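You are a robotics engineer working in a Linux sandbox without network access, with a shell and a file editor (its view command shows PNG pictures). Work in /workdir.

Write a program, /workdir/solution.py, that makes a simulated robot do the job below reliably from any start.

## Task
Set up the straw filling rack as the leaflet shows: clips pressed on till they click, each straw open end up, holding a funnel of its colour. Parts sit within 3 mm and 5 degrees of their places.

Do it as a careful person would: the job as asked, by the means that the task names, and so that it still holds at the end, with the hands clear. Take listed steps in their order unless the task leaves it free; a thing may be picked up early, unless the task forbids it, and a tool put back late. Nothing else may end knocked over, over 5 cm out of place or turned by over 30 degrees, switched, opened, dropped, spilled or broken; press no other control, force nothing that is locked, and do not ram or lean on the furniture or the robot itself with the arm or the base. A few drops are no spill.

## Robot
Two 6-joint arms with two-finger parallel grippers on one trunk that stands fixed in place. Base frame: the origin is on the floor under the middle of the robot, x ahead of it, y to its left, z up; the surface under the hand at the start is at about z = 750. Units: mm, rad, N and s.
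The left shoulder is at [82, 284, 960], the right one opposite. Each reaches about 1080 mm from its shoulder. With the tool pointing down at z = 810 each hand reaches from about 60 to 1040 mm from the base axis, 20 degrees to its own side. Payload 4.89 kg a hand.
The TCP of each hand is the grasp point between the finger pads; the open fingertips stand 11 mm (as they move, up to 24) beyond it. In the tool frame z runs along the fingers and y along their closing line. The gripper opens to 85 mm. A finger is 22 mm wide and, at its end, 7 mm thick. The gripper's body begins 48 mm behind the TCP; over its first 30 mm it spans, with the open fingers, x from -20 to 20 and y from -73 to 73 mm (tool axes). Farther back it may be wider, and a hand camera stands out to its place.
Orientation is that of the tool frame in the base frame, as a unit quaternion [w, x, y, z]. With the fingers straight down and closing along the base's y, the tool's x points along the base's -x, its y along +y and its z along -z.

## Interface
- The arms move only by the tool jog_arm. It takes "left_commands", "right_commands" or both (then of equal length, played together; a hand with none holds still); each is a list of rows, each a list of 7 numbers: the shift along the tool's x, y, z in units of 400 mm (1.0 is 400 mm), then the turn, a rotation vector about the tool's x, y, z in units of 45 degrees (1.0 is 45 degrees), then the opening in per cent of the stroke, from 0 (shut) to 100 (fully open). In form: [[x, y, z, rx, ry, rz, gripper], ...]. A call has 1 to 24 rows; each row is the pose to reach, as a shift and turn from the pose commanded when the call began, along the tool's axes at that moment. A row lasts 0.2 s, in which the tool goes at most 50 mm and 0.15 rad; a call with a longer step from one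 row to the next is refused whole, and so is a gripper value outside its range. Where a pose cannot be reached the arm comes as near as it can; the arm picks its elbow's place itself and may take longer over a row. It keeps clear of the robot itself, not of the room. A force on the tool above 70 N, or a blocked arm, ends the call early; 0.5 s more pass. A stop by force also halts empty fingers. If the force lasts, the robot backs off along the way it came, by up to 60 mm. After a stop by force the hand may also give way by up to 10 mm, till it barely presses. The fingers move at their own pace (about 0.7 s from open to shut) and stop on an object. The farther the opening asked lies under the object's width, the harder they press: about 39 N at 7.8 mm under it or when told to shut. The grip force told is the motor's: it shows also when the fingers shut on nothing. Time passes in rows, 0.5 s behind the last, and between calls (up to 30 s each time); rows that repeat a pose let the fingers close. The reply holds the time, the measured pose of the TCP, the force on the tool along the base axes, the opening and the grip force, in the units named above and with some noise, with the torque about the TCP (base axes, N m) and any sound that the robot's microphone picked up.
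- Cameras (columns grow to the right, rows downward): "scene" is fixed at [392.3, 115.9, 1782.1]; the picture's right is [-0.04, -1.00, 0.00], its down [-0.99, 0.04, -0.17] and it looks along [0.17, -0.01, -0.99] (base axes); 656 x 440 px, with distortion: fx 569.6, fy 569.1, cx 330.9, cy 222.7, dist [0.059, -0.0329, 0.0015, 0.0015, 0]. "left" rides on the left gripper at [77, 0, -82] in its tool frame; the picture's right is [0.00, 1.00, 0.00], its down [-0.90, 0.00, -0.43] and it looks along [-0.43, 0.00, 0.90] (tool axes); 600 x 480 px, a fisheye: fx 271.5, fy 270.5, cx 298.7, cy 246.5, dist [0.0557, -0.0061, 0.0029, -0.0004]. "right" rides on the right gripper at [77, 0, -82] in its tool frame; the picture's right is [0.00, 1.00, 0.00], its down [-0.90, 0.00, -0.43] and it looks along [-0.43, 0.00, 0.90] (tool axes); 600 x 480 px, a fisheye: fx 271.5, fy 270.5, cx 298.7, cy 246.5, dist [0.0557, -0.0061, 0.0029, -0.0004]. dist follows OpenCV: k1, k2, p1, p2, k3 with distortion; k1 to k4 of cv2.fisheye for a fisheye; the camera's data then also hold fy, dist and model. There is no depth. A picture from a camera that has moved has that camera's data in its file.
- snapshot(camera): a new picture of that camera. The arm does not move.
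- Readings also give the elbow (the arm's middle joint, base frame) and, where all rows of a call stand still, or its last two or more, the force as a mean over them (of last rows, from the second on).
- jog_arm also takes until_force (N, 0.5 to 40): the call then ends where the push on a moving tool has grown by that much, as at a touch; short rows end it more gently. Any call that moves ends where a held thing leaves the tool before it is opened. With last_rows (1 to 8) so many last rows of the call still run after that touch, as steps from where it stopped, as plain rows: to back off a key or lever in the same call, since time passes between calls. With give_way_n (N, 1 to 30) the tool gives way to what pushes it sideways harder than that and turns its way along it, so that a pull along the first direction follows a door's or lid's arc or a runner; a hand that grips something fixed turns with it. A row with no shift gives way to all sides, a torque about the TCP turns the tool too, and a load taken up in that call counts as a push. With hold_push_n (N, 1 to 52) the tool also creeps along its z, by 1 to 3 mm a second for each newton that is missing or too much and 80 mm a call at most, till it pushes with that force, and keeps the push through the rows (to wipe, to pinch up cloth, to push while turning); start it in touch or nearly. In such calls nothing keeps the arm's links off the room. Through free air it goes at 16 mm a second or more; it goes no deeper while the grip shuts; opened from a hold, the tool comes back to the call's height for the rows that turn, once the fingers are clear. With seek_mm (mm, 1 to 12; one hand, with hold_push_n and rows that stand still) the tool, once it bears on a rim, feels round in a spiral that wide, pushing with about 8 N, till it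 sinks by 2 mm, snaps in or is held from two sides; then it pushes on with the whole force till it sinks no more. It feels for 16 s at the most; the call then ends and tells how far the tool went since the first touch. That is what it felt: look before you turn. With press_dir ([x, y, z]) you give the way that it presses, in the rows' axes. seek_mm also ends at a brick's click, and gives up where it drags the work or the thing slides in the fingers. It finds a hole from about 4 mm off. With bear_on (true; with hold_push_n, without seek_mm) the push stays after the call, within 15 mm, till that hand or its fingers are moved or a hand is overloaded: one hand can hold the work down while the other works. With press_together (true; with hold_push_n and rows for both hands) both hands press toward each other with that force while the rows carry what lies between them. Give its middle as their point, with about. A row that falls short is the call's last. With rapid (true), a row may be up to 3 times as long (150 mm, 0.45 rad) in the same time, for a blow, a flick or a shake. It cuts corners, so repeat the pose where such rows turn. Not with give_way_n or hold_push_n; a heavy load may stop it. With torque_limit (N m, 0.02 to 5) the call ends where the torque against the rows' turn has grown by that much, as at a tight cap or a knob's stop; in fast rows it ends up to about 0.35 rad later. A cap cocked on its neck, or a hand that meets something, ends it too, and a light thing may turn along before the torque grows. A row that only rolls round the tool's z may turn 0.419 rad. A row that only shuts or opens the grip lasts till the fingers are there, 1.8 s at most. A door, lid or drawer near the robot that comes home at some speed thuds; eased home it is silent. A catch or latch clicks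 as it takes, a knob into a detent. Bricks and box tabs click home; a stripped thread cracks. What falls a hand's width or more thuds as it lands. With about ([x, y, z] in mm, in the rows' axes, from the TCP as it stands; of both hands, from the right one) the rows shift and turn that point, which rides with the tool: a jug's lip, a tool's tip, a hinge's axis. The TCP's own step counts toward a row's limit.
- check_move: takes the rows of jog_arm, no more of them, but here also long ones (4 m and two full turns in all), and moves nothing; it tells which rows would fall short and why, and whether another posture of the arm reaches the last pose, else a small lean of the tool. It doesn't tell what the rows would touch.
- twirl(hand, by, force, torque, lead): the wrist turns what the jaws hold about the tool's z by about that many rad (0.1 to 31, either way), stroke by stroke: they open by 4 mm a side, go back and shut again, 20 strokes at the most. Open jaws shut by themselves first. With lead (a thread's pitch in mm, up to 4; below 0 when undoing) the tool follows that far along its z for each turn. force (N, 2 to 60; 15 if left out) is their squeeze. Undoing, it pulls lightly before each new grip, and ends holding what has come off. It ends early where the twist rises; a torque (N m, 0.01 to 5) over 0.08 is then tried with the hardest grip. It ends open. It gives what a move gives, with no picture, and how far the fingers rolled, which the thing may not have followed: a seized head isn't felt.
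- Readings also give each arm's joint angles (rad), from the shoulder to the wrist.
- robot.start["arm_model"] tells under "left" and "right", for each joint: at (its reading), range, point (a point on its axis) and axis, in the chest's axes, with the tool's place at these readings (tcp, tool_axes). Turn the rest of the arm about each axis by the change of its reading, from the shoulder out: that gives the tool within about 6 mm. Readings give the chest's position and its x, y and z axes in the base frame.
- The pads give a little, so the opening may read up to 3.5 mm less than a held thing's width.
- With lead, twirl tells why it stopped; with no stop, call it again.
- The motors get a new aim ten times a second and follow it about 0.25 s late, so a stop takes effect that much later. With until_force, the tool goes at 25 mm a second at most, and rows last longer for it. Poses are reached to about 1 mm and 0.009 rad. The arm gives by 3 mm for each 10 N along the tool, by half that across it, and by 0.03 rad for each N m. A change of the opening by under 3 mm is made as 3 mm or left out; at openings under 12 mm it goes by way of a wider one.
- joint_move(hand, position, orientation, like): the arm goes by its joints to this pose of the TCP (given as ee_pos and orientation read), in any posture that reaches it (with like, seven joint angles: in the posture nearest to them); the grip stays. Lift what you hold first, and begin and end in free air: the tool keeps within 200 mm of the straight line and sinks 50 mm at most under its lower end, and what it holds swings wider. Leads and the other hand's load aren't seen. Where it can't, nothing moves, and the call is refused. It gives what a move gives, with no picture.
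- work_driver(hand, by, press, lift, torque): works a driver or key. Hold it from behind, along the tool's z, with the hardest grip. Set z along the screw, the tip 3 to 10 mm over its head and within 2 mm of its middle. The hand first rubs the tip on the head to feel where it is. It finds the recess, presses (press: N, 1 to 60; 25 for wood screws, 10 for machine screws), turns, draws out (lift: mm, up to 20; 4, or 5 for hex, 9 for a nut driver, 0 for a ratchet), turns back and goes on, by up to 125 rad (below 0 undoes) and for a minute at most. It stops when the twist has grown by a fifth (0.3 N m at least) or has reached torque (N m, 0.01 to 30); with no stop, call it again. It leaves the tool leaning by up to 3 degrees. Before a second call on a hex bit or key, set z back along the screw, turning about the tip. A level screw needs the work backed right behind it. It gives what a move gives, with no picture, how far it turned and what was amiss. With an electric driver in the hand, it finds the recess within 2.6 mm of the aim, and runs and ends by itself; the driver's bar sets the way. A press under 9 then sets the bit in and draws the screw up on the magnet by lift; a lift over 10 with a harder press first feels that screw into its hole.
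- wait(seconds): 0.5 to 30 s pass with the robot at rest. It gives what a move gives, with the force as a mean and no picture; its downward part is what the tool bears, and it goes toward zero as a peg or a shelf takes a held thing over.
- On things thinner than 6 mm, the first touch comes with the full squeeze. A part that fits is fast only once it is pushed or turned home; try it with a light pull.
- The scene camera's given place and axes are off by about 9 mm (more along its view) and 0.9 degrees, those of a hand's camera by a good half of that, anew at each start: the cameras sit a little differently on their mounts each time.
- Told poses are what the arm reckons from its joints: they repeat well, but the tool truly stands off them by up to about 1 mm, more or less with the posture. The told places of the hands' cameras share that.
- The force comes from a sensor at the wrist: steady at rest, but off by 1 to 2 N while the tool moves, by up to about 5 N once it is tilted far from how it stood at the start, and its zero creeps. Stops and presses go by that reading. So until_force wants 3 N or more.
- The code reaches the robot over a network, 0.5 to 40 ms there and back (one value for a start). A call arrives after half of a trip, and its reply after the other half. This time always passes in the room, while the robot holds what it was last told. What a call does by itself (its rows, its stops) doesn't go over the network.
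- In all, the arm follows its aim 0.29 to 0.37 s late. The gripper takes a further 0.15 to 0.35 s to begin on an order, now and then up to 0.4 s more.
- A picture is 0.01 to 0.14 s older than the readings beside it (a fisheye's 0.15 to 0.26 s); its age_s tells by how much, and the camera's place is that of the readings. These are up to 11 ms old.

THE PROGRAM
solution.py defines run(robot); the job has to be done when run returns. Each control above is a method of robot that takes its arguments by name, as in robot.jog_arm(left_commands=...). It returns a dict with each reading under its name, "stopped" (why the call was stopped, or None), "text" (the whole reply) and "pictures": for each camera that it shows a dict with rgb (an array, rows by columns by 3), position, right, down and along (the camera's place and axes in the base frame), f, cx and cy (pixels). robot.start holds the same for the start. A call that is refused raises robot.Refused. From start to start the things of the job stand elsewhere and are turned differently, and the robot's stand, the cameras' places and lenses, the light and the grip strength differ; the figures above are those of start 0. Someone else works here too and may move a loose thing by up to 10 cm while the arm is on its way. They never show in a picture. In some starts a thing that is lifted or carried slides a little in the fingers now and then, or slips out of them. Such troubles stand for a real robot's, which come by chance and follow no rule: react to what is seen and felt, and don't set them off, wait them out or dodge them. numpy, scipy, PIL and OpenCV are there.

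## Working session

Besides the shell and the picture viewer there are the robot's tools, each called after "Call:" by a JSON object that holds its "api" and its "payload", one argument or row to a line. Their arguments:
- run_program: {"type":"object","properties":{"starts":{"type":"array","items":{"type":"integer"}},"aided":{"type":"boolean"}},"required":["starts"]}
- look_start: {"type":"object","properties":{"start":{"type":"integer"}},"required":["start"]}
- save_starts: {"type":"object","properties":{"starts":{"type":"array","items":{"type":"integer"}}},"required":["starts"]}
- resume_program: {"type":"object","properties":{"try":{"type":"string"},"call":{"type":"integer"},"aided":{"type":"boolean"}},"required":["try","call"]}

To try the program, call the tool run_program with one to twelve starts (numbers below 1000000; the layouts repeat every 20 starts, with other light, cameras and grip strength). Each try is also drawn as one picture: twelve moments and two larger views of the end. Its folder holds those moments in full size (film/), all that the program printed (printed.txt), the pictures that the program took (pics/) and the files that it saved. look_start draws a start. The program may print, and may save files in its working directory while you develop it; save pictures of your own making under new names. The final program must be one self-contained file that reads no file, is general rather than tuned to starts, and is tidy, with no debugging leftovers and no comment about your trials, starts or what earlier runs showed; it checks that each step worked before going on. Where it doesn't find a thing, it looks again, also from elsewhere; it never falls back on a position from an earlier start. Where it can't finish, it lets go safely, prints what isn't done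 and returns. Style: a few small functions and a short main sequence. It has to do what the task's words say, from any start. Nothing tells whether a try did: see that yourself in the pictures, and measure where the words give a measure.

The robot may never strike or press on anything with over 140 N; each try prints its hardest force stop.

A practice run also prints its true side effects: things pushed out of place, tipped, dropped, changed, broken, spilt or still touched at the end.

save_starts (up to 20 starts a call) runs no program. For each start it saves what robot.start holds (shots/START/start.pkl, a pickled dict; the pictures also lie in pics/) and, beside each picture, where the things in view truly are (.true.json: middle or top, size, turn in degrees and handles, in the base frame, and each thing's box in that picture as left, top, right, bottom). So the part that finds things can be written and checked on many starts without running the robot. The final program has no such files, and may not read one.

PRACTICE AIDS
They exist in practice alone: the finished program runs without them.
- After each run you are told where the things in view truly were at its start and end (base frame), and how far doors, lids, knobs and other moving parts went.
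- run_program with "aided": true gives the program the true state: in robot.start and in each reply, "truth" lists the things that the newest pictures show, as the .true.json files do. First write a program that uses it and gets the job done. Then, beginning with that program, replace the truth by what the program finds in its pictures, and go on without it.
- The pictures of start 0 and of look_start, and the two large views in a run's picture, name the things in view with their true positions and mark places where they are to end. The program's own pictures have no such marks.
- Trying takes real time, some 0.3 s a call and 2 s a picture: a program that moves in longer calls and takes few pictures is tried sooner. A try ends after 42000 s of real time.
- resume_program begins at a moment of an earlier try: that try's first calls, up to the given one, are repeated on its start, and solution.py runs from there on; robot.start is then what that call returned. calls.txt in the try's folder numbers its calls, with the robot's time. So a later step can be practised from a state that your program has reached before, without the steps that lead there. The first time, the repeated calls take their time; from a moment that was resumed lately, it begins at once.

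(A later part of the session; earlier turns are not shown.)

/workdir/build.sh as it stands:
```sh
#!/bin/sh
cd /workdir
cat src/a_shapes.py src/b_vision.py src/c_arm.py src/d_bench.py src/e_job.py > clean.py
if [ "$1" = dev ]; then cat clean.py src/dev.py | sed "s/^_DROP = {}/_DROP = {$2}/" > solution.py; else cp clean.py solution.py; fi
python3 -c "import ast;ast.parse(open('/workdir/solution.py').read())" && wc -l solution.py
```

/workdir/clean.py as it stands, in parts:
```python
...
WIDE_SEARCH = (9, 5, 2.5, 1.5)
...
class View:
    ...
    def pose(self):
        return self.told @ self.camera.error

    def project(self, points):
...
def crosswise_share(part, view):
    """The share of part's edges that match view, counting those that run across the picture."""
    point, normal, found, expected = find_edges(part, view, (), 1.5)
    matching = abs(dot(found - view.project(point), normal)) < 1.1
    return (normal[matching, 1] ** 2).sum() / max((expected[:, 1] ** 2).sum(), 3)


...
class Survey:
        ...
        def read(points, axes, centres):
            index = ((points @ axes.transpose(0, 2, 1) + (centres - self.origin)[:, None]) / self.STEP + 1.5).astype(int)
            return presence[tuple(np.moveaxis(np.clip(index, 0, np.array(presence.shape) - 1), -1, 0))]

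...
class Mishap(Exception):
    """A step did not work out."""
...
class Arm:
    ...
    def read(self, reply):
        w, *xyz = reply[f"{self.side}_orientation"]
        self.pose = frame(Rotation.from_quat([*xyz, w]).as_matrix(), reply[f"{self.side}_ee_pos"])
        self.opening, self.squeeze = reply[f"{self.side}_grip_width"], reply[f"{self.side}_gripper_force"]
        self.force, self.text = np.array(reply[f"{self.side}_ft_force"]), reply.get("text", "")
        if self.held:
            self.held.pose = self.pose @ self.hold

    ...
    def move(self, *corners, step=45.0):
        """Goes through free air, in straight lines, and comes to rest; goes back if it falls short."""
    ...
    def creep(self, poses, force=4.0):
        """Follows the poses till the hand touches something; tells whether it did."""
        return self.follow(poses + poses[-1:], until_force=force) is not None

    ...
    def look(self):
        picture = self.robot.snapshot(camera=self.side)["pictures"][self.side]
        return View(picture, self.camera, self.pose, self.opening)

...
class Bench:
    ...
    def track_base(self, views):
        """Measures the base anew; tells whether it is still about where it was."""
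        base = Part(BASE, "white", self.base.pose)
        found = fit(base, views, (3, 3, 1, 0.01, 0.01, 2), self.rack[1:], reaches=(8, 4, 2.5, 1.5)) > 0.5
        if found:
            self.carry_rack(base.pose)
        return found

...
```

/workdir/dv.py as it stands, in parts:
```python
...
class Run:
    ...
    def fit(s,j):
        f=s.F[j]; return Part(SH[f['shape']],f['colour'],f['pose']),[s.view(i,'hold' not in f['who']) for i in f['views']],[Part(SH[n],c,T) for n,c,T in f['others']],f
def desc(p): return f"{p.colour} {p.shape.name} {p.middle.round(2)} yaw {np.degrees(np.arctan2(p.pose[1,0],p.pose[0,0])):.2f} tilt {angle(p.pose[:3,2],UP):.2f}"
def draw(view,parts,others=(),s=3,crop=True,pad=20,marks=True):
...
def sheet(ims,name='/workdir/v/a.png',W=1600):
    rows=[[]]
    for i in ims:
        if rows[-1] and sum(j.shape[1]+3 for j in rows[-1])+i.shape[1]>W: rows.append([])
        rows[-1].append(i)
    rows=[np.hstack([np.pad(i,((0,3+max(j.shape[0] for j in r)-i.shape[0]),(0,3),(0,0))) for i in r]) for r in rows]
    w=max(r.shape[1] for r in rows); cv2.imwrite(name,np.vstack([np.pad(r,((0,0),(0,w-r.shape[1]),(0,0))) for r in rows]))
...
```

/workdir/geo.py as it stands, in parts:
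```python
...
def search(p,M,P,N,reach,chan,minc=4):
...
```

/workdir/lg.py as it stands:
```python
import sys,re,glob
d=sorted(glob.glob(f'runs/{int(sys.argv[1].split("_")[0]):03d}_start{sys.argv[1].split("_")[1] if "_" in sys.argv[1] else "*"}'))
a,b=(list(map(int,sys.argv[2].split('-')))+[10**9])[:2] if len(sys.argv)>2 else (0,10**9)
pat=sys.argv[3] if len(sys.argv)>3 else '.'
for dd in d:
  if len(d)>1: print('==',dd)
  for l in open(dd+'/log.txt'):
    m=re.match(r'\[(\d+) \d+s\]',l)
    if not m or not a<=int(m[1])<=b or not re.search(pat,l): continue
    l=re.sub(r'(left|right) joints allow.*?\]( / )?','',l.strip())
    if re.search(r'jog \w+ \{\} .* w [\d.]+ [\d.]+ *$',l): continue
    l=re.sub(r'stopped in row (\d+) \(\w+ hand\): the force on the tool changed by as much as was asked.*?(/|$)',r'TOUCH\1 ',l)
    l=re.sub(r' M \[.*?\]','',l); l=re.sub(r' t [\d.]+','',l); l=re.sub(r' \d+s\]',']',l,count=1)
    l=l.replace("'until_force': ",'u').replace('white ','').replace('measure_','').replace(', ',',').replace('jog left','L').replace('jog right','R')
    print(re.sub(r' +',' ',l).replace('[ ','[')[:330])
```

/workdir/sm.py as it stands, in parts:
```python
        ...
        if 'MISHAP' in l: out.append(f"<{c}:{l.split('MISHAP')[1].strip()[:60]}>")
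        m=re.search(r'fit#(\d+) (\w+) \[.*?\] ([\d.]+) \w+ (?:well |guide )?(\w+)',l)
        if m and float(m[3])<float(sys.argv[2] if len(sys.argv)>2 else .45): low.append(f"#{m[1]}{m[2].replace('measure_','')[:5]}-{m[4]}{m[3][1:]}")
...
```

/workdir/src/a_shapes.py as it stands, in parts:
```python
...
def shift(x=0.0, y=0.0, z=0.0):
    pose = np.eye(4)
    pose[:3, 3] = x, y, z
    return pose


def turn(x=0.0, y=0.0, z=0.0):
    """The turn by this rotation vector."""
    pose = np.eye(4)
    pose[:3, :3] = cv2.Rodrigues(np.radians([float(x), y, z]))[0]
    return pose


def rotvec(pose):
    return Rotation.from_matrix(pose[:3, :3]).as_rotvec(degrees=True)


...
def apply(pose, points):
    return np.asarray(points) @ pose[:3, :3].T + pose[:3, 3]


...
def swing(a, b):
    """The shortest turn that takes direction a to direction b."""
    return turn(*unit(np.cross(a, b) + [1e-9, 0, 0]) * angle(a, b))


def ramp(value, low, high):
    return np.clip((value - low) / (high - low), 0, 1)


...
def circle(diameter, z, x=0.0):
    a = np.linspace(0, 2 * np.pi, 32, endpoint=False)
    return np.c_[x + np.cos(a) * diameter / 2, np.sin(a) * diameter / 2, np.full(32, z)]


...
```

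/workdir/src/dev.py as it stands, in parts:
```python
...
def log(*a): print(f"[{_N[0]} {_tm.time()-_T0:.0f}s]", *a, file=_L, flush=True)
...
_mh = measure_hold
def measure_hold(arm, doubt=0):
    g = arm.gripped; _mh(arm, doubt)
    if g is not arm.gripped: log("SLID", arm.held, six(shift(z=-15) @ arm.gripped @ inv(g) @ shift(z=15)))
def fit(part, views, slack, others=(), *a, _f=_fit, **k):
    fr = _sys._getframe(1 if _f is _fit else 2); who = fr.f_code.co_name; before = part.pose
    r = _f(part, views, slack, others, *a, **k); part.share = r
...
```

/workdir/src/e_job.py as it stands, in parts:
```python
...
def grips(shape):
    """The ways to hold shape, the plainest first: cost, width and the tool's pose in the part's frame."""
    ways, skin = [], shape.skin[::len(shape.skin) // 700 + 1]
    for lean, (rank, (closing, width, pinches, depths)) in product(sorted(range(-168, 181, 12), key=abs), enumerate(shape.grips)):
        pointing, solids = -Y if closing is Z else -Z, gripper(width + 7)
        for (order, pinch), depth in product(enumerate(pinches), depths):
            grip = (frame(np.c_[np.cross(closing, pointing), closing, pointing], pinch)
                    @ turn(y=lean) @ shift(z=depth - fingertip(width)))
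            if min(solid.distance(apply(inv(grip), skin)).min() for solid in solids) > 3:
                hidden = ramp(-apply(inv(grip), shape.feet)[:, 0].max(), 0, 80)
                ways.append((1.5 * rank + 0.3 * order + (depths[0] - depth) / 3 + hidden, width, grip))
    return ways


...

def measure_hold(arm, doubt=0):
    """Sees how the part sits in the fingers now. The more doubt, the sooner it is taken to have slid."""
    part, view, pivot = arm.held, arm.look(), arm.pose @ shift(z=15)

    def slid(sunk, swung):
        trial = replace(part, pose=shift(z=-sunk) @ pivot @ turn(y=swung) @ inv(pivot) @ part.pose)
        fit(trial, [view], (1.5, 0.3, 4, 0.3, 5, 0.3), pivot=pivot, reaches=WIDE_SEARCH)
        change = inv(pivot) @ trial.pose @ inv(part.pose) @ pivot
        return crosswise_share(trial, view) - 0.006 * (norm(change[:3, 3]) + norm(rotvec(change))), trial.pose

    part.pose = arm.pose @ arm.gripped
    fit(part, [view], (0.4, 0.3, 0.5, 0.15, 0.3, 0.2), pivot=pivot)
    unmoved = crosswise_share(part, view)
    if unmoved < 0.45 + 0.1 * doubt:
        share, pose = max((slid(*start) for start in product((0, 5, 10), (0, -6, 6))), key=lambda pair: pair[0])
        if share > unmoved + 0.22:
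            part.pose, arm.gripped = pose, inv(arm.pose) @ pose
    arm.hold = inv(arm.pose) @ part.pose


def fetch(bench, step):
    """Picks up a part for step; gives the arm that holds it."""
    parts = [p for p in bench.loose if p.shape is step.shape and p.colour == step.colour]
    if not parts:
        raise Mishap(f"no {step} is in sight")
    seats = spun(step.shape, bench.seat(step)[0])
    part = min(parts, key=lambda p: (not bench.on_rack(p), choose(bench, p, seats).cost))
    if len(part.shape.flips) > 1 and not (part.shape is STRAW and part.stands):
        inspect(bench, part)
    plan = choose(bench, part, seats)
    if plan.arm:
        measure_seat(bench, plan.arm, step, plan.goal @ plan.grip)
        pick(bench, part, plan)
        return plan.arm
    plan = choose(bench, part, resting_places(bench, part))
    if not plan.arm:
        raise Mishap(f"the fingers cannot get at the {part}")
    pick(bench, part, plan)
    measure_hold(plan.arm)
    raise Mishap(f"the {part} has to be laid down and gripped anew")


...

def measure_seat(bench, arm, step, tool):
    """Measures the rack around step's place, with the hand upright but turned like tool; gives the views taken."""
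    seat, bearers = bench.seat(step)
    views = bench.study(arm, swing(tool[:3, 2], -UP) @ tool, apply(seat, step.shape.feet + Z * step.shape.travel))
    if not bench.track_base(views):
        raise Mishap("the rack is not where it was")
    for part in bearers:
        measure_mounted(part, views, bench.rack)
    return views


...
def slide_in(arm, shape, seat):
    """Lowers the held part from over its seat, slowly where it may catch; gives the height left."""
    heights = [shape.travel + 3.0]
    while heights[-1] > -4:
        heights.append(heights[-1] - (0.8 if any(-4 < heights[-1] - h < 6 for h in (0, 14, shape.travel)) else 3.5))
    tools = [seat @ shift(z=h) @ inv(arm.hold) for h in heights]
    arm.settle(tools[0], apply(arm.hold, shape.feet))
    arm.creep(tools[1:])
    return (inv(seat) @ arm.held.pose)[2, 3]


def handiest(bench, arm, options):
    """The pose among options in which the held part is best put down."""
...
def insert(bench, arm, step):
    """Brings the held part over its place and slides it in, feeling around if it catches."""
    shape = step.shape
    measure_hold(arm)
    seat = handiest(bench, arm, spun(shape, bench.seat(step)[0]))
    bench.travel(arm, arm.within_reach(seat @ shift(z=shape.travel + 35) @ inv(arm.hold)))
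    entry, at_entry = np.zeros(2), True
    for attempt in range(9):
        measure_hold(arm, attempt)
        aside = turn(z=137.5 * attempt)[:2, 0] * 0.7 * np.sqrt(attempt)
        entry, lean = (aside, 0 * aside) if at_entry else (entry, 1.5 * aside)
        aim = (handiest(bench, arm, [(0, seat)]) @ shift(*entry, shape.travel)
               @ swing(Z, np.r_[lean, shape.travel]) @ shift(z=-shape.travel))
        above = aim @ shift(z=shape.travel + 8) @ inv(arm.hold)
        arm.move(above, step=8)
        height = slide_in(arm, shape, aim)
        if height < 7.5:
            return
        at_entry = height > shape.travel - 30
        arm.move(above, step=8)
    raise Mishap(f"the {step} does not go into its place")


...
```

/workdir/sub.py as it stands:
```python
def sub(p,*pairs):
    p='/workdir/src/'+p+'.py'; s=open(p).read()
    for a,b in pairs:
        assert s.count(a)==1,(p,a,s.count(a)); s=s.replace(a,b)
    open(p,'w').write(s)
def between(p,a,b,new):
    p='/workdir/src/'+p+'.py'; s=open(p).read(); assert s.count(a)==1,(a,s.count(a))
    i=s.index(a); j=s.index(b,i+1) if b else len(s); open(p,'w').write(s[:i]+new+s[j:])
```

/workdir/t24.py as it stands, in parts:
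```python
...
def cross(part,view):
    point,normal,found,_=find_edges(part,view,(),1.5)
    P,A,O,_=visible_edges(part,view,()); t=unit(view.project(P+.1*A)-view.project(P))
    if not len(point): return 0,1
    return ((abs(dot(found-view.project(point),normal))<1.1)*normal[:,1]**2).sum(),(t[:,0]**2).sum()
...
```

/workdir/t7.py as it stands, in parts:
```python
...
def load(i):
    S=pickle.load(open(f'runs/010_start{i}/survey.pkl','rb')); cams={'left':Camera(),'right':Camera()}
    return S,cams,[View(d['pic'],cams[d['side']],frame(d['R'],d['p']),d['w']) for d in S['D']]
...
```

View /workdir/v/a.png

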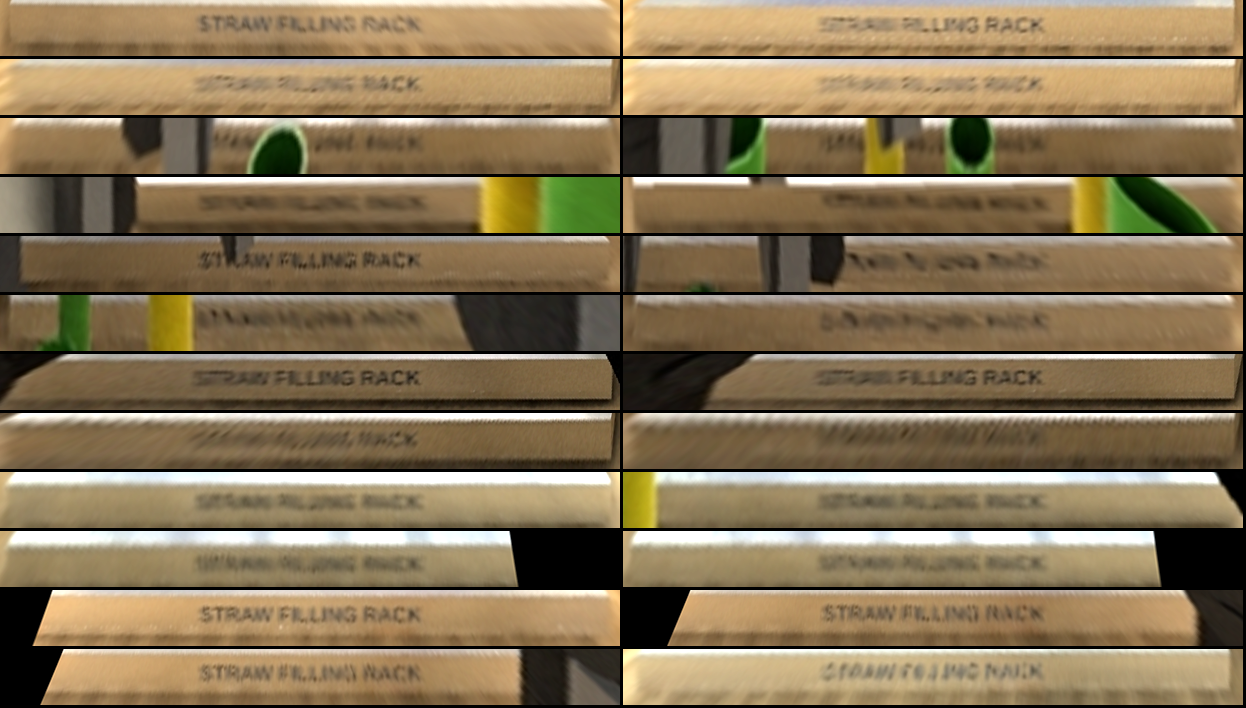

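```bash
cd /workdir && cat > t32.py <<'E'
from dv import *
import json
ims=[]
for i in range(20):
    d=json.load(open(f'shots/{i}/pics/000_scene.true.json')); b=[t for t in d['things'] if 'plate' in t['name']][0]['box']
    im=np.pad(cv2.imread(f'shots/{i}/pics/000_scene.png'),((150,0),(150,150),(0,0))); x=(b[0]+b[2])//2+150; y=(b[1]+b[3])//2+150
    ims.append(cv2.resize(im[y-105:y-25,x-30:x+150],None,fx=1.75,fy=1.75,interpolation=cv2.INTER_CUBIC))
sheet(ims,W=1300)
E
python3 t32.py
```

```text
(no output)
```

View /workdir/v/a.png

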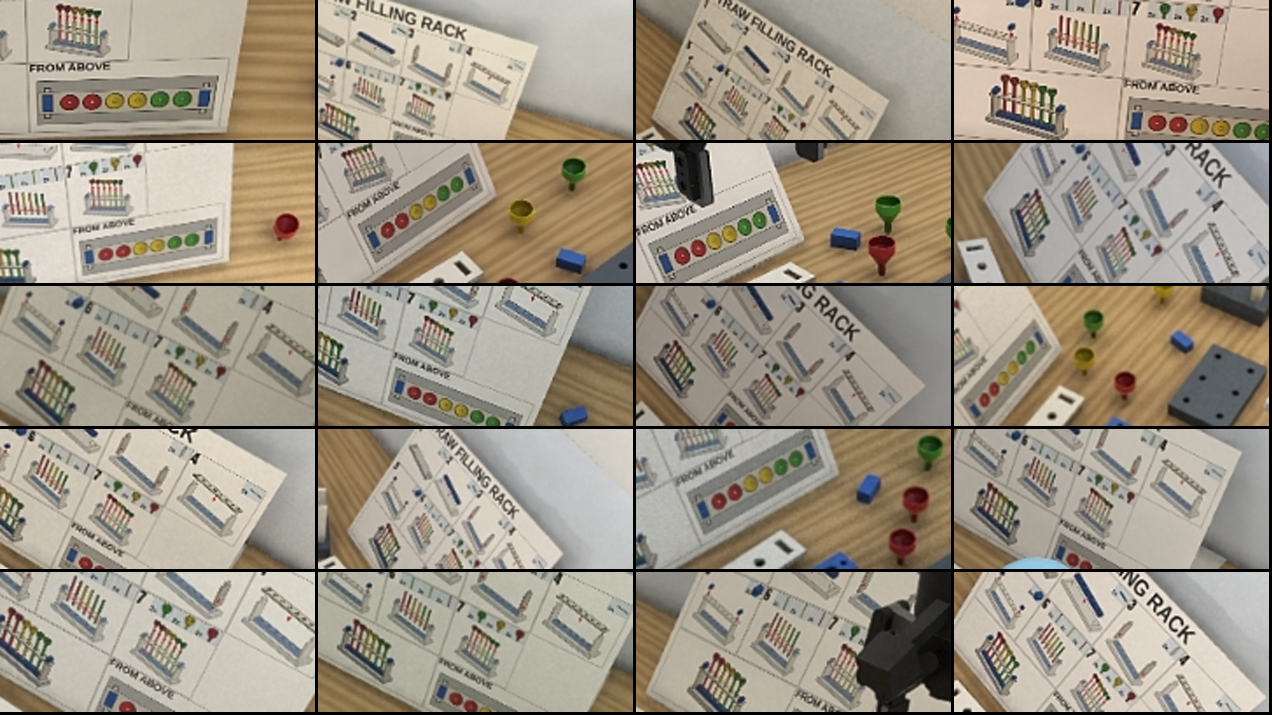

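```bash
cd /workdir && python3 lg.py 19_30 705-790 'PLAN|pick|hold|SLID|MISHAP|until' | cut -c1-200; python3 lg.py 19_28 420-500 'PLAN|pick|hold|SLID|MISHAP' | cut -c1-200
```

```text
[705] fit#172 pick [217,218] 0.76 yellow funnel [487.25 -209.67 760.74] yaw -38.13 tilt 68.70 d [-0.14 0.9 -0.6 1.1 0.65 1.38]
[708] fit#173 pick [217,218,219] 0.77 yellow funnel [487.14 -209.46 760.98] yaw -38.14 tilt 68.78 d [-0.11 0.21 0.25 -0.02 -0.08 0.06]
[708] fit#174 pick [219] 0.83 yellow funnel [487.18 -209.44 760.99] yaw -38.15 tilt 68.78 d [0.04 0.02 0. -0. -0. -0.01]
[710] L {u4.0} [466.7,-197.1,781.0] F [0.3,2.7,-1.8] w 44.4 0.0
[714] fit#175 hold_95 [220] 0.85 yellow funnel [487.17 -209.33 800.94] yaw -38.48 tilt 68.78 d [0.11 0.21 0.08 0. -0.01 0. ]
[717] fit#176 hold_63 [221] 0.60 yellow funnel [450.99 136.01 981.53] yaw -9.40 tilt 0.39 d [-1.22 0.15 -1.31 0. 0.05 0. ]
[725] L {u4.0} [457.7,134.2,975.0] F [1.0,-1.0,-1.2] w 30.4 18.3 TOUCH9 
[725] SLIDE left 15.95
[727] fit#177 hold_19 [222] 0.40 yellow funnel [448.45 136.19 954.85] yaw -9.07 tilt 0.29 d [-1.25 0.12 -1.23 0. 0.05 0. ]
[727] SLID yellow funnel [0.09 0.32 -4.49 0.01 1.11 0.01]
[730] L {u4.0} [455.9,134.9,975.2] F [0.8,-1.0,-0.8] w 30.4 17.5 TOUCH4 
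[730] SLIDE left 19.33
[732] fit#178 hold_97 [223] 0.90 yellow funnel [448.12 136.82 954.88] yaw -9.11 tilt 0.19 d [0.28 -0.13 -0.18 -0. -0.04 -0. ]
[736] L {u4.0} [456.6,133.6,975.3] F [1.6,-0.9,-1.5] w 30.4 18.2 TOUCH4 
[736] SLIDE left 19.75
[738] fit#179 hold_100 [224] 0.95 yellow funnel [448.44 135.74 954.67] yaw -9.14 tilt 0.05 d [0.3 0.32 -0.01 0.01 -0.04 0.01]
[743] L {u4.0} [457.6,134.8,975.1] F [1.9,-0.4,-0.7] w 30.4 17.8 TOUCH4 
[743] SLIDE left 19.43
[745] fit#180 hold_100 [225] 0.95 yellow funnel [449.47 136.44 955.33] yaw -9.29 tilt 0.08 d [0.28 0.17 -0.1 0. -0.04 0. ]
[753] L {u4.0} [455.0,134.0,975.0] F [2.0,-0.9,-0.9] w 30.4 17.7 TOUCH4 
[753] SLIDE left 19.42
[755] fit#181 hold_100 [226] 0.95 yellow funnel [447.58 135.53 954.84] yaw -9.22 tilt 0.22 d [0.34 0.17 -0.1 0. -0.04 0. ]
[758] L {u4.0} [457.6,133.3,975.4] F [1.5,-1.0,-1.3] w 30.4 17.4 TOUCH4 
[758] SLIDE left 19.79
[760] fit#182 hold_100 [227] 0.95 yellow funnel [450.4 134.77 955.01] yaw -9.07 tilt 0.26 d [0.09 0.15 -0.42 0. -0.02 0. ]
[766] L {u4.0} [456.1,136.0,975.5] F [1.6,-0.3,-1.0] w 30.4 18.2 TOUCH4 
[766] SLIDE left 20.05
[768] fit#183 hold_93 [228] 0.90 yellow funnel [448.27 138.24 954.94] yaw -9.32 tilt 0.25 d [0.17 0.05 -0.2 0. -0.03 0. ]
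[771] L {u4.0} [454.7,133.3,975.3] F [1.6,-1.2,-2.0] w 30.4 18.2 TOUCH4 
[771] SLIDE left 19.7
[773] fit#184 hold_94 [229] 0.90 yellow funnel [448.33 134.27 954.73] yaw -9.18 tilt 0.19 d [0.2 0.13 -0.17 0. -0.03 0. ]
[782] L {u4.0} [458.4,134.3,975.6] F [1.1,-1.0,-1.6] w 30.4 18.0 TOUCH3 
[782] SLIDE left 20.04
[783] MISHAP the yellow funnel does not go into its place
[785] L {u4.0} [508.3,-60.3,809.7] F [1.9,-1.5,-1.4] w 30.4 17.5
[786] L {u4.0} [507.9,-60.6,799.6] F [1.3,-0.7,-1.0] w 30.4 18.0 TOUCH11 
[420] fit#82 pick [141,142,143] 0.57 blue clip [500.37 -240.1 767.98] yaw 0.68 tilt 93.03 d [0.11 0.72 0.31 3.12 -0.18 -0.26]
[420] fit#83 pick [143] 0.67 blue clip [500.39 -240.12 767.98] yaw 0.66 tilt 93.03 d [0.02 -0.03 -0. 0. 0. -0.02]
[425] fit#84 hold_71 [144] 0.70 blue clip [500.7 -239.97 808.9 ] yaw 0.63 tilt 93.05 d [0.22 0.03 0.15 0. 0.02 -0.01]
[428] fit#85 hold_60 [145] 0.60 blue clip [366.03 247.95 925.86] yaw -171.26 tilt 0.11 d [0.35 0.06 0.48 -0. 0.07 0. ]
[432] SLIDE left 11.53
[434] fit#86 hold_50 [146] 0.55 blue clip [365.95 248.03 899.55] yaw -171.01 tilt 0.20 d [0.43 0.02 0.56 0. 0.07 -0. ]
[434] SLID blue clip [3.21 -0. -2.78 0.01 0.51 -0.03]
[438] SLIDE left 14.39
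[440] fit#87 hold_79 [147] 0.65 blue clip [366.18 247.19 899.77] yaw -171.05 tilt 0.14 d [-0. -0.06 -0.05 0. 0.03 -0.01]
[443] SLIDE left 14.43
[445] fit#88 hold_71 [148] 0.60 blue clip [365.16 249.14 899.33] yaw -171.20 tilt 0.39 d [-0. -0.06 -0. 0. 0.07 -0.01]
[452] SLIDE left 14.16
[454] fit#89 hold_79 [149] 0.60 blue clip [365.34 246.44 900.18] yaw -171.50 tilt 0.37 d [-0.01 -0.08 -0.09 0. 0.05 -0.02]
[458] SLIDE left 14.24
[460] fit#90 hold_87 [150] 0.70 blue clip [366.59 248. 899.7 ] yaw -170.91 tilt 0.27 d [0.01 0.11 -0.02 -0. 0.02 0.02]
[465] SLIDE left 14.35
[467] fit#91 hold_87 [151] 0.75 blue clip [363.89 248.51 899.68] yaw -171.16 tilt 0.19 d [0.15 -0.03 0.01 0. 0.01 -0.01]
[474] SLIDE left 14.0
[476] fit#92 hold_71 [152] 0.55 blue clip [366.68 246.83 900.19] yaw -171.05 tilt 0.15 d [-0.13 0.02 -0.22 0. 0.04 0. ]
[489] SLIDE left 14.53
[491] fit#93 hold_79 [153] 0.70 blue clip [366.44 249.57 899.5 ] yaw -171.13 tilt 0.34 d [-0.06 -0.05 -0.08 -0. 0.05 -0.01]
[496] SLIDE left 14.21
[497] MISHAP the blue clip does not go into its place
```

```bash
cd /workdir && cat > t33.py <<'E'
from dv import *
ims=[]
for a in sys.argv[2:]:
    if '_' in a: R=Run(a); continue
    p,vs,o,f=R.fit(int(a.strip('rb')))
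    if 'b' in a: p.pose=f['before']
    ims+=[draw(v,[p],o,s=float(sys.argv[1]),marks='r' not in a) for v in vs]
sheet(ims,W=1500)
E
python3 t33.py 3 19_30 175b 176b 177b 179 19_28 84b 85b 86b 87
```

```text
(no output)
```

View /workdir/v/a.png

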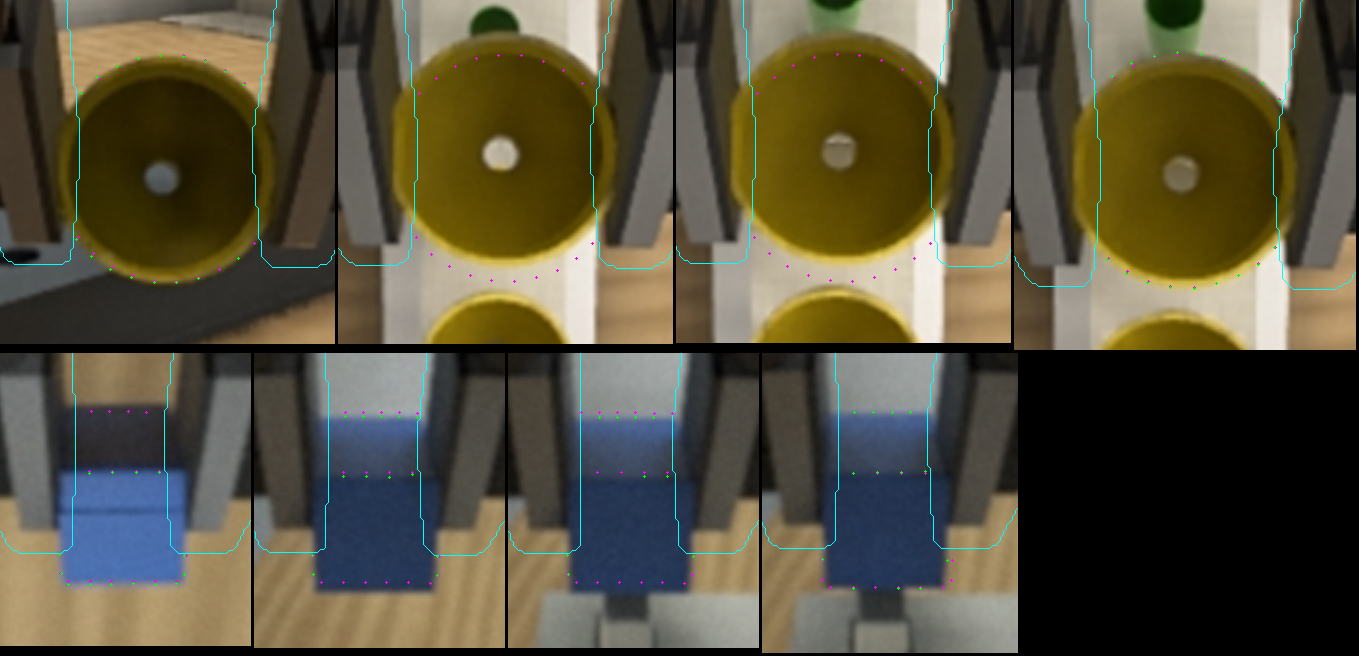

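```bash
cd /workdir && cat > t34.py <<'E'
from dv import *
R=Run('19_30'); ims=[]
straw=[R.fit(j)[0] for j in range(165,173) if R.F[j]['shape']=='straw'][-1]; print(desc(straw),straw.top)
for j in (175,178,181,184):
    p,(v,),o,f=R.fit(j); im=cv2.resize(v.rgb[...,::-1],None,fx=3,fy=3,interpolation=cv2.INTER_CUBIC)
    for P,col in ((apply(p.pose,circle(6,0)),(255,0,255)),(apply(p.pose,circle(32,44)),(255,0,255)),(apply(straw.pose,circle(12,150)),(255,255,0))):
        for a in v.project(P): cv2.circle(im,tuple(((a+.5)*3-.5).round().astype(int).tolist()),1,col,-1)
    c=(v.project(p.middle)*3).astype(int); ims.append(np.ascontiguousarray(im[c[1]-250:c[1]+250,c[0]-150:c[0]+150][::-1,::-1])); print(apply(inv(p.pose),v.pose[:3,3]),p.pose[:3,3])
sheet(ims)
E
python3 t34.py; python3 lg.py 19_30 690-704 'fit|PLAN' | cut -c1-200;  python3 lg.py 19_30 790-868 'PLAN|pick|hold|SLID|MISHAP|straw|PLACED' | cut -c1-200
```

```text
yellow straw [448.99 136.44 855.54] yaw -9.30 tilt 0.45 [449.04 135.89 925.54]
[ -7.62   2.76 157.93] [ 504.06 -220.97  792.98]
[-12.49   2.15 153.75] [448.18 136.78 932.88]
[-12.37   2.35 153.99] [447.63 135.47 932.84]
[-12.3    2.33 153.8 ] [448.39 134.31 932.73]
[695] fit#167 track_base [213,214] 0.96 base [430.55 139.02 760.44] yaw -9.14 tilt 0.00 d [-0.01 -0.15 -0.3 0. -0. 0.02]
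[695] fit#168 mounted [213,214] 0.60 yellow straw [412.98 142.58 855.1 ] yaw -9.14 tilt 0.25 d [0.1 -0.05 -0. -0.07 0.25 0. ]
[695] fit#169 mounted [213,214] 0.82 yellow funnel [412.41 142.48 928.96] yaw -9.14 tilt 0.71 d [-0.33 0.2 -0.78 -0.11 0.7 -0. ]
[701] fit#170 track_base [215,216] 0.97 base [429.79 139.44 760.64] yaw -9.30 tilt 0.00 d [-0.76 0.42 0.2 -0. 0. -0.16]
[701] fit#171 mounted [215,216] 0.79 yellow straw [448.99 136.44 855.54] yaw -9.30 tilt 0.45 d [-0.07 0.25 0.02 0.3 -0.45 -0. ]
[701] PLAN left yellow funnel [487.39 -210.57 761.34] yaw 141.72 tilt 69.87 cost 3.29 w 32 tip [-4. 0. 32.] lean 36 tilts [34,36]
[829] fit#187 mounted [244,245] 1.00 yellow straw [448.96 136. 856.06] yaw -9.11 tilt 0.41 d [-0.53 -0.2 -0. -0.07 -0.19 -0. ]
[829] PLACED yellow funnel 19.0 [0.7 0. ] [0.58 -0.39 0. ]
[833] fit#190 mounted [246,247] 0.95 yellow straw [449.36 135.65 855.55] yaw -9.17 tilt 0.32 d [0.34 -0.29 -0.63 -0.06 0.17 0. ]
[833] PLAN right yellow funnel [496.12 -44.33 760.79] yaw 131.04 tilt 70.04 cost 2.87 w 32 tip [5. 0. 33.] lean -48 tilts [22,48]
[837] fit#191 pick [248,249] 0.89 yellow funnel [496.04 -44.31 760.86] yaw 131.10 tilt 68.79 d [-0.07 0.02 0.07 1.03 0.73 0.4 ]
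[840] fit#192 pick [248,249,250] 0.87 yellow funnel [495.96 -44.41 761.05] yaw 131.10 tilt 68.83 d [-0.08 -0.1 0.18 -0.04 -0.01 -0.04]
[840] fit#193 pick [250] 0.79 yellow funnel [495.93 -44.48 761.05] yaw 131.09 tilt 68.83 d [-0.03 -0.06 0. 0. 0. -0. ]
[846] fit#194 hold_89 [251] 0.68 yellow funnel [495.61 -44.97 800.86] yaw 131.55 tilt 68.89 d [0.17 0.33 0.28 -0.03 0.01 0.05]
[849] fit#195 hold_42 [252] 0.38 yellow funnel [449.14 135.31 982.46] yaw 170.96 tilt 0.04 d [0.44 0.05 0.51 -0.01 0.07 0.01]
[853] SLIDE left -0.54
[859] fit#197 mounted [253,254] 1.00 yellow straw [449.57 135.54 855.18] yaw -9.23 tilt 0.29 d [0.1 -0.21 -0. -0.04 -0.12 -0. ]
[859] PLACED yellow funnel 19.0 [1.26 0.69] [0.67 -0.4 -0.91]
[864] fit#200 mounted [255,256] 0.90 green straw [487.44 130.61 856.11] yaw -9.24 tilt 0.09 d [0.17 0.39 -0.08 0.03 0.12 -0. ]
[864] PLAN right green funnel [692.15 -150.97 771.9 ] yaw 3.11 tilt 0.14 cost 0.18 w 32 tip [0. 0. 31.] lean 0 tilts [0,0]
[868] fit#201 pick [257,258] 0.97 green funnel [692.3 -150.44 772.57] yaw 18.11 tilt 0.00 d [0.15 0.53 0.67 0.04 0.13 0. ]
```

View /workdir/v/a.png

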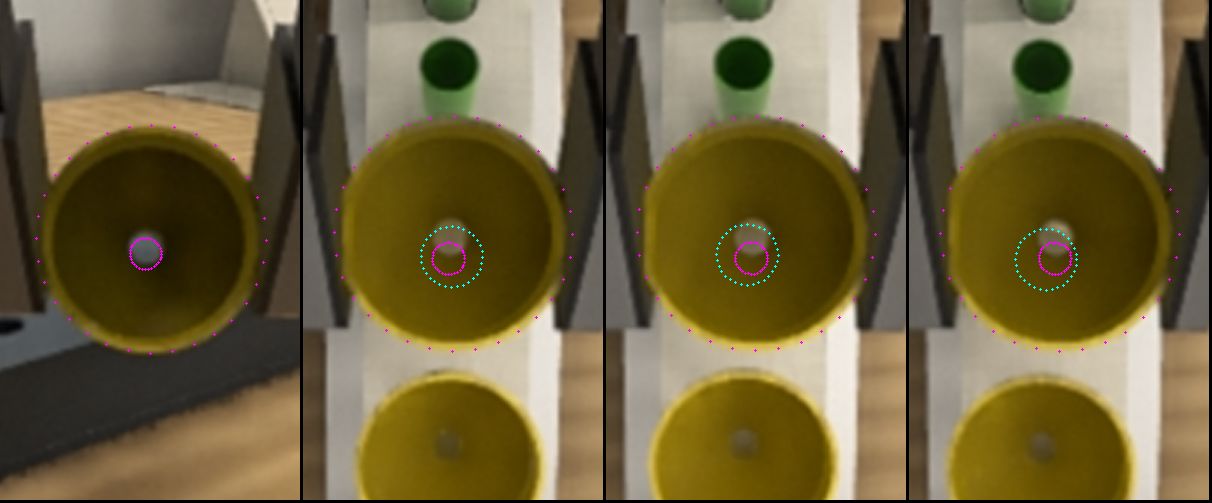

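```bash
cd /workdir && cat > t35.py <<'E'
from dv import *
import re
for name in ('19_28','19_30','19_31','19_34'):
  R=Run(name); L=open(R.dir+'/log.txt').read().split('\n')
  for a,l in zip(L,L[1:]):
    if ' SLID ' in l:
      j=int(re.search(r'fit#(\d+)',a)[1]); p,(v,),o,f=R.fit(j); piv=v.tool@shift(z=15); out=[]
      for slack,base in (((1.5,.3,4,.3,5,.3),p.pose),((.3,.3,1,.3,3,.3),p.pose),((.3,.3,1,.3,3,.3),f['before'])):
        res=[]
        for sunk,sw in product((0,5,10),(0,-6,6)):
          q=replace(p,pose=shift(z=-sunk)@piv@turn(y=sw)@inv(piv)@base); fit(q,[v],slack,pivot=piv,reaches=WIDE_SEARCH)
          T=inv(piv)@q.pose@inv(f['before'])@piv; res.append((crosswise_share(q,v)-.006*(norm(T[:3,3])+norm(rotvec(T))),T[0,3],T[2,3],rotvec(T)[1]))
        out.append(np.array(max(res)))
      print(name,j,f['shape'],f['who'],*out)
E
python3 t35.py; python3 lg.py 19_34 225-260 'PLAN|hold|SLID|MISHAP' | cut -c1-170;  python3 lg.py 19_31 70-190 'hold|SLID|MISHAP' | cut -c1-170
```

```text
19_28 19 upright measure_hold_30 [ 0.87 -0.24  4.15 -0.07] [ 0.87  0.    3.81 -0.23] [ 0.87  0.13  3.7  -0.28]
19_28 86 clip measure_hold_50 [ 0.83  3.21 -2.78  0.51] [ 0.62  2.44 -0.37 -1.93] [0.62 0.12 1.09 0.07]
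19_30 177 funnel measure_hold_19 [ 0.97  0.09 -4.49  1.11] [ 0.84 -1.1  -3.11 -1.94] [ 0.96 -0.26 -4.09 -2.85]
19_31 10 well bar measure_hold_35 [0.78 0.2  4.29 0.22] [0.81 0.35 4.24 0.21] [0.8  0.26 4.05 0.2 ]
19_31 26 upright measure_hold_23 [0.81 0.58 5.33 0.12] [ 0.81  0.77  4.98 -0.  ] [0.81 0.5  5.26 0.11]
19_31 36 guide plate measure_hold_29 [ 0.87 -0.36  1.11  6.01] [ 0.82 -0.08  1.21  6.36] [ 0.78 -0.33  0.97  6.17]
19_34 49 clip measure_hold_40 [ 0.97  1.01 -2.36  1.82] [  0.79   0.01   3.29 -10.56] [  0.85   0.34   2.89 -10.74]
[236] fit#48 hold_60 [79] 0.57 blue clip [638.57 -371.8 797.87] yaw 116.84 tilt 0.06 d [-0.04 0.24 -0.27 -0.01 -0.03 0.02]
[238] fit#49 hold_40 [80] 0.57 blue clip [760.18 161.18 925.71] yaw 91.12 tilt 0.13 d [-0.08 0.24 -0.3 -0.01 -0.06 0.03]
[238] SLID blue clip [1.01 0.24 -2.36 -0. 1.82 0.02]
[243] SLIDE left 12.89
[245] fit#50 hold_73 [81] 0.65 blue clip [760.6 161.43 898.34] yaw 90.78 tilt 0.03 d [-0.04 0.13 -0.08 -0. 0.04 0.02]
[255] SLIDE left 12.19
[257] fit#51 hold_67 [82] 0.65 blue clip [760.7 160.36 898.41] yaw 90.85 tilt 0.28 d [0.02 0.25 -0.06 -0.01 -0.03 0.03]
[79] fit#9 hold_69 [33] 0.76 blue well bar [838.92 7.57 812.66] yaw -90.87 tilt 0.35 d [0.17 0.42 0.33 0.01 0.13 0.06]
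[81] fit#10 hold_35 [34] 0.43 blue well bar [649.33 75.59 826.89] yaw 7.57 tilt 0.45 d [0.49 0.54 1.61 0.01 -0.41 0.11]
[81] SLID blue well bar [0.2 0.74 4.29 0.01 0.22 0.07]
[85] SLIDE left -0.47
[111] fit#17 hold_82 [44] 0.87 upright [898.69 270.95 859.97] yaw 76.98 tilt 0.11 d [-0.19 0.35 -0.36 0.17 0.08 0.04]
[113] fit#18 hold_69 [45] 0.70 upright [780.19 93.33 869.97] yaw 8.14 tilt 0.16 d [-0.01 0.52 -0.26 0.01 0.13 0. ]
[120] SLIDE left 0.0
[142] fit#25 hold_98 [53] 0.96 upright [887.44 222.18 859.77] yaw 76.92 tilt 0.12 d [0.02 0.38 -0.44 0.07 0.16 0.01]
[145] fit#26 hold_23 [54] 0.49 upright [518.49 57.41 869.16] yaw 8.03 tilt 0.28 d [0.38 0.57 0.18 -0.01 0.32 -0. ]
[145] SLID upright [0.58 0.68 5.33 0.01 0.12 0.03]
[149] SLIDE left 0.35
[176] fit#35 hold_80 [64] 0.77 guide plate [932.06 20.62 807.24] yaw -90.36 tilt 0.40 d [-0.11 0.56 0.08 0.12 -0.09 0.5 ]
[179] fit#36 hold_29 [65] 0.21 guide plate [649.52 74.73 920.91] yaw 8.65 tilt 0.54 d [-0.58 -0.27 -0.53 -0.06 0.24 -0.28]
[179] SLID guide plate [-0.36 0.52 1.11 -0.03 6.01 0.2 ]
```

```bash
cd /workdir && cat > e3.py <<'E'
from sub import *
between('e_job','def measure_hold','def fetch','''def measure_hold(arm, doubt=0):
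    """Sees how the part sits in the fingers; tells whether it has slid, which doubt makes likelier."""
    part, view, pivot, gripped = arm.held, arm.look(), arm.pose @ shift(z=15), arm.pose @ arm.gripped

    def slid(sunk, swung):
        trial = replace(part, pose=shift(z=-sunk) @ pivot @ turn(y=swung) @ inv(pivot) @ gripped)
        fit(trial, [view], (0.4, 0.3, 1.2, 0.3, 3, 0.3), pivot=pivot, reaches=WIDE_SEARCH)
        change = inv(pivot) @ trial.pose @ inv(gripped) @ pivot
        return crosswise_share(trial, view) - 0.01 * (norm(change[:3, 3]) + norm(rotvec(change))), trial.pose

    part.pose = gripped
    fit(part, [view], (0.4, 0.3, 0.5, 0.15, 0.3, 0.2), pivot=pivot)
    arm.hold, unmoved = inv(arm.pose) @ part.pose, crosswise_share(part, view)
    if unmoved < 0.39 + 0.07 * doubt:
        share, pose = max((slid(*start) for start in product((0, 5, 10), (0, -6, 6))), key=lambda pair: pair[0])
        if share > unmoved + 0.22:
            arm.hold = arm.gripped = inv(arm.pose) @ pose
            return True
    return False


''')
between('e_job','    entry, at_entry = ','        above = aim','''    entry, at_entry, misses = np.zeros(3), True, 0
    for _ in range(len(FEELING) + 3):
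        misses = 0 if measure_hold(arm, misses) else misses % len(FEELING)
        closing = arm.hold[1, :3]
        aside = FEELING[misses] @ np.array([np.cross(closing, Z), closing])
        entry, lean = (aside, 0 * Z) if at_entry else (entry, 1.3 * aside)
        aim = (handiest(bench, arm, [(0, seat)]) @ shift(*entry + shape.travel * Z)
               @ swing(Z, lean + shape.travel * Z) @ shift(z=-shape.travel))
''')
sub('e_job',("        at_entry = height > shape.travel - 30\n","        at_entry, misses = height > shape.travel - 30, misses + 1\n"),
("def measure_seat(","""# Where to try when a part catches: mm along the pads and across them.
FEELING = np.array([(0, 0), (1, 0.4), (-1, -0.4), (-0.4, 1), (0.4, -1), (2.1, 0), (-2.1, 0), (0.5, 1.9), (-0.5, -1.9),
                    (3.2, 0), (-3.2, 0), (4.4, 0), (-4.4, 0)])


def measure_seat("""),
("hidden = ramp(-apply(inv(grip), shape.feet)[:, 0].max(), 0, 80)","hidden = 2 * ramp(-apply(inv(grip), shape.feet)[:, 0].max(), 5, 45)"))
sub('dev',("g = arm.gripped; _mh(arm, doubt)","g = arm.gripped; r = _mh(arm, doubt)"),("@ shift(z=15)))\n","@ shift(z=15)))\n    return r\n"))
E
python3 e3.py && ./build.sh dev; python3 lg.py 19_30 497-512 'PLAN|pick|MISHAP' | cut -c1-170; python3 lg.py 19_30 510-560 'STOCK' | cut -c1-170; for s in 28 30 31 34; do python3 lg.py 19_$s 0-2000 'hold_push' | cut -c1-200 | awk '{print $3,$4,$5,$7, $NF}' | tr '\n' ';'; echo; tail -1 runs/019_start$s/log.txt; done
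```

```text
1412 solution.py
[502] PLAN right red funnel [634.13 -115.94 772.03] yaw -107.01 tilt 0.28 cost 0.08 w 32 tip [0. 0. 31.] lean 0 tilts [0,0]
[506] fit#128 pick [153,154] 0.98 red funnel [634.43 -115.6 772.15] yaw 12.99 tilt 0.01 d [0.3 0.34 0.12 -0.16 -0.23 0. ]
[509] fit#129 pick [153,154,155] 0.64 red funnel [634.43 -115.6 772.15] yaw 12.99 tilt 0.01 d [0. 0. -0. -0. -0. 0.]
[509] fit#130 pick [155] 0.00 red funnel [634.43 -115.6 772.15] yaw 12.99 tilt 0.01 d [-0. -0. 0. 0. 0. 0.]
[509] MISHAP the red funnel has been moved
[545] STOCK red funnel [436.76 -382.41 771.9 ] yaw 6.88 tilt 0.71 0.91
[545] STOCK red funnel [578.61 -31.95 760.6 ] yaw -90.96 tilt 69.01 0.88
[545] STOCK yellow funnel [539.07 -365.07 771.55] yaw -4.73 tilt 1.01 0.76
[545] STOCK yellow funnel [487.25 -210.25 761.02] yaw 152.04 tilt 69.34 0.71
[545] STOCK green funnel [676.88 -260.38 771.44] yaw 83.20 tilt 0.34 0.97
[545] STOCK green funnel [692.02 -150.96 771.66] yaw 1.13 tilt 0.13 0.93
{'hold_push_n': 15} [627.5,286.6,913.7] [0.4,-0.5,13.6] 33.8;{'hold_push_n': 25} [628.1,286.4,913.6] [0.1,1.0,24.3] 34.2;{'hold_push_n': 35} [628.9,286.3,912.1] [-0.1,1.4,34.5] snap;{'hold_push_n': 15} [367.6,246.9,913.3] [0.6,2.3,16.2] 33.9;{'hold_push_n': 25} [368.0,246.9,912.1] [0.3,2.6,26.0] snap;
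[1020 2268s] END 426 MB
{'hold_push_n': 15} [301.8,160.4,912.8] [0.1,0.9,15.4] 30.6;{'hold_push_n': 25} [301.7,160.2,911.7] [0.2,2.4,25.6] snap;{'hold_push_n': 15} [561.0,118.5,913.1] [-0.1,0.1,16.2] 30.8;{'hold_push_n': 25} [562.4,118.7,912.8] [-0.7,-1.4,25.2] 30.8;{'hold_push_n': 35} [562.6,118.5,911.7] [0.5,-1.7,33.2] snap;
[1004 2250s] END 474 MB
{'hold_push_n': 15} [782.4,93.2,913.2] [0.5,0.4,16.1] 27.8;{'hold_push_n': 25} [783.3,93.1,913.1] [-0.2,2.4,25.0] 28.2;{'hold_push_n': 35} [783.5,93.5,911.8] [0.3,1.9,34.6] snap;{'hold_push_n': 15} [519.5,56.3,913.6] [-0.7,0.5,14.7] 27.9;{'hold_push_n': 25} [520.7,56.8,912.4] [-0.3,-1.5,24.8] snap;
[835 1811s] END 459 MB
{'hold_push_n': 15} [761.3,160.2,913.3] [-2.8,0.8,16.2] 26.6;{'hold_push_n': 25} [761.2,160.3,913.0] [-3.3,0.9,25.7] 26.8;{'hold_push_n': 35} [761.3,160.5,912.0] [-5.7,0.7,34.9] snap;{'hold_push_n': 15} [765.1,-101.0,913.0] [-0.7,-0.5,14.6] 27.2;{'hold_push_n': 25} [765.7,-100.8,913.0] [-2.8,-0.5,26.3] 26.9;{'hold_push_n': 35} [765.6,-100.3,912.8] [-3.4,-0.5,33.6] 27.0;{'hold_push_n': 44} [765.6,-100.0,911.6] [-5.8,-0.9,43.7] snap;
[777 1742s] END 432 MB
```

```bash
cd /workdir && grep -h "track_base" runs/01[679]_*/log.txt | sed 's/.*\] \([01]\.[0-9]*\) white base.*/\1/' | sort | head -8 | tr '\n' ' '; echo; grep -h "SLIDE left" runs/01[679]_*/log.txt | awk '{print $NF}' | sort -g | awk '$1<-1.2 || ($1>2 && $1<11)' | tr '\n' ' '; cat > e4.py <<'E'
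from sub import *
sub('e_job',("while heights[-1] > -4:","while heights[-1] > -12:"),
("any(-4 < heights[-1] - h < 6 for h in (0, 14, shape.travel))","any(-4 < heights[-1] - h < 6 for h in (-9, 0, 14, shape.travel))"),
("    arm.creep(tools[1:])\n","    if not arm.creep(tools[1:]):\n        arm.move(tools[0], step=8)\n        raise Mishap(f\"the {arm.held} found nothing to rest on\")\n"))
E
python3 e4.py
```

```text
0.82 0.86 0.89 0.90 0.92 0.92 0.92 0.93 
-1.44 2.05 2.23 2.42 2.52 2.65 2.77 3.28 3.3 3.39 3.68 3.74 3.77 3.77 3.99 4.1 4.14 4.19 4.2 4.21 4.21 4.24 4.25 4.3 4.34 4.36 4.49 4.56 4.73 4.83 6.37 9.54 10.71 10.8 
```

```bash
cd /workdir && python3 - <<'E'
from sub import *
sub('d_bench',("reaches=(8, 4, 2.5, 1.5)) > 0.5","reaches=(8, 4, 2.5, 1.5)) > 0.65"))
E
./build.sh dev; df -h /workdir | tail -1; du -sh runs
```

```text
1414 solution.py
/dev/vda        252G  4.3G   77G   6% /
2.8G	runs
```

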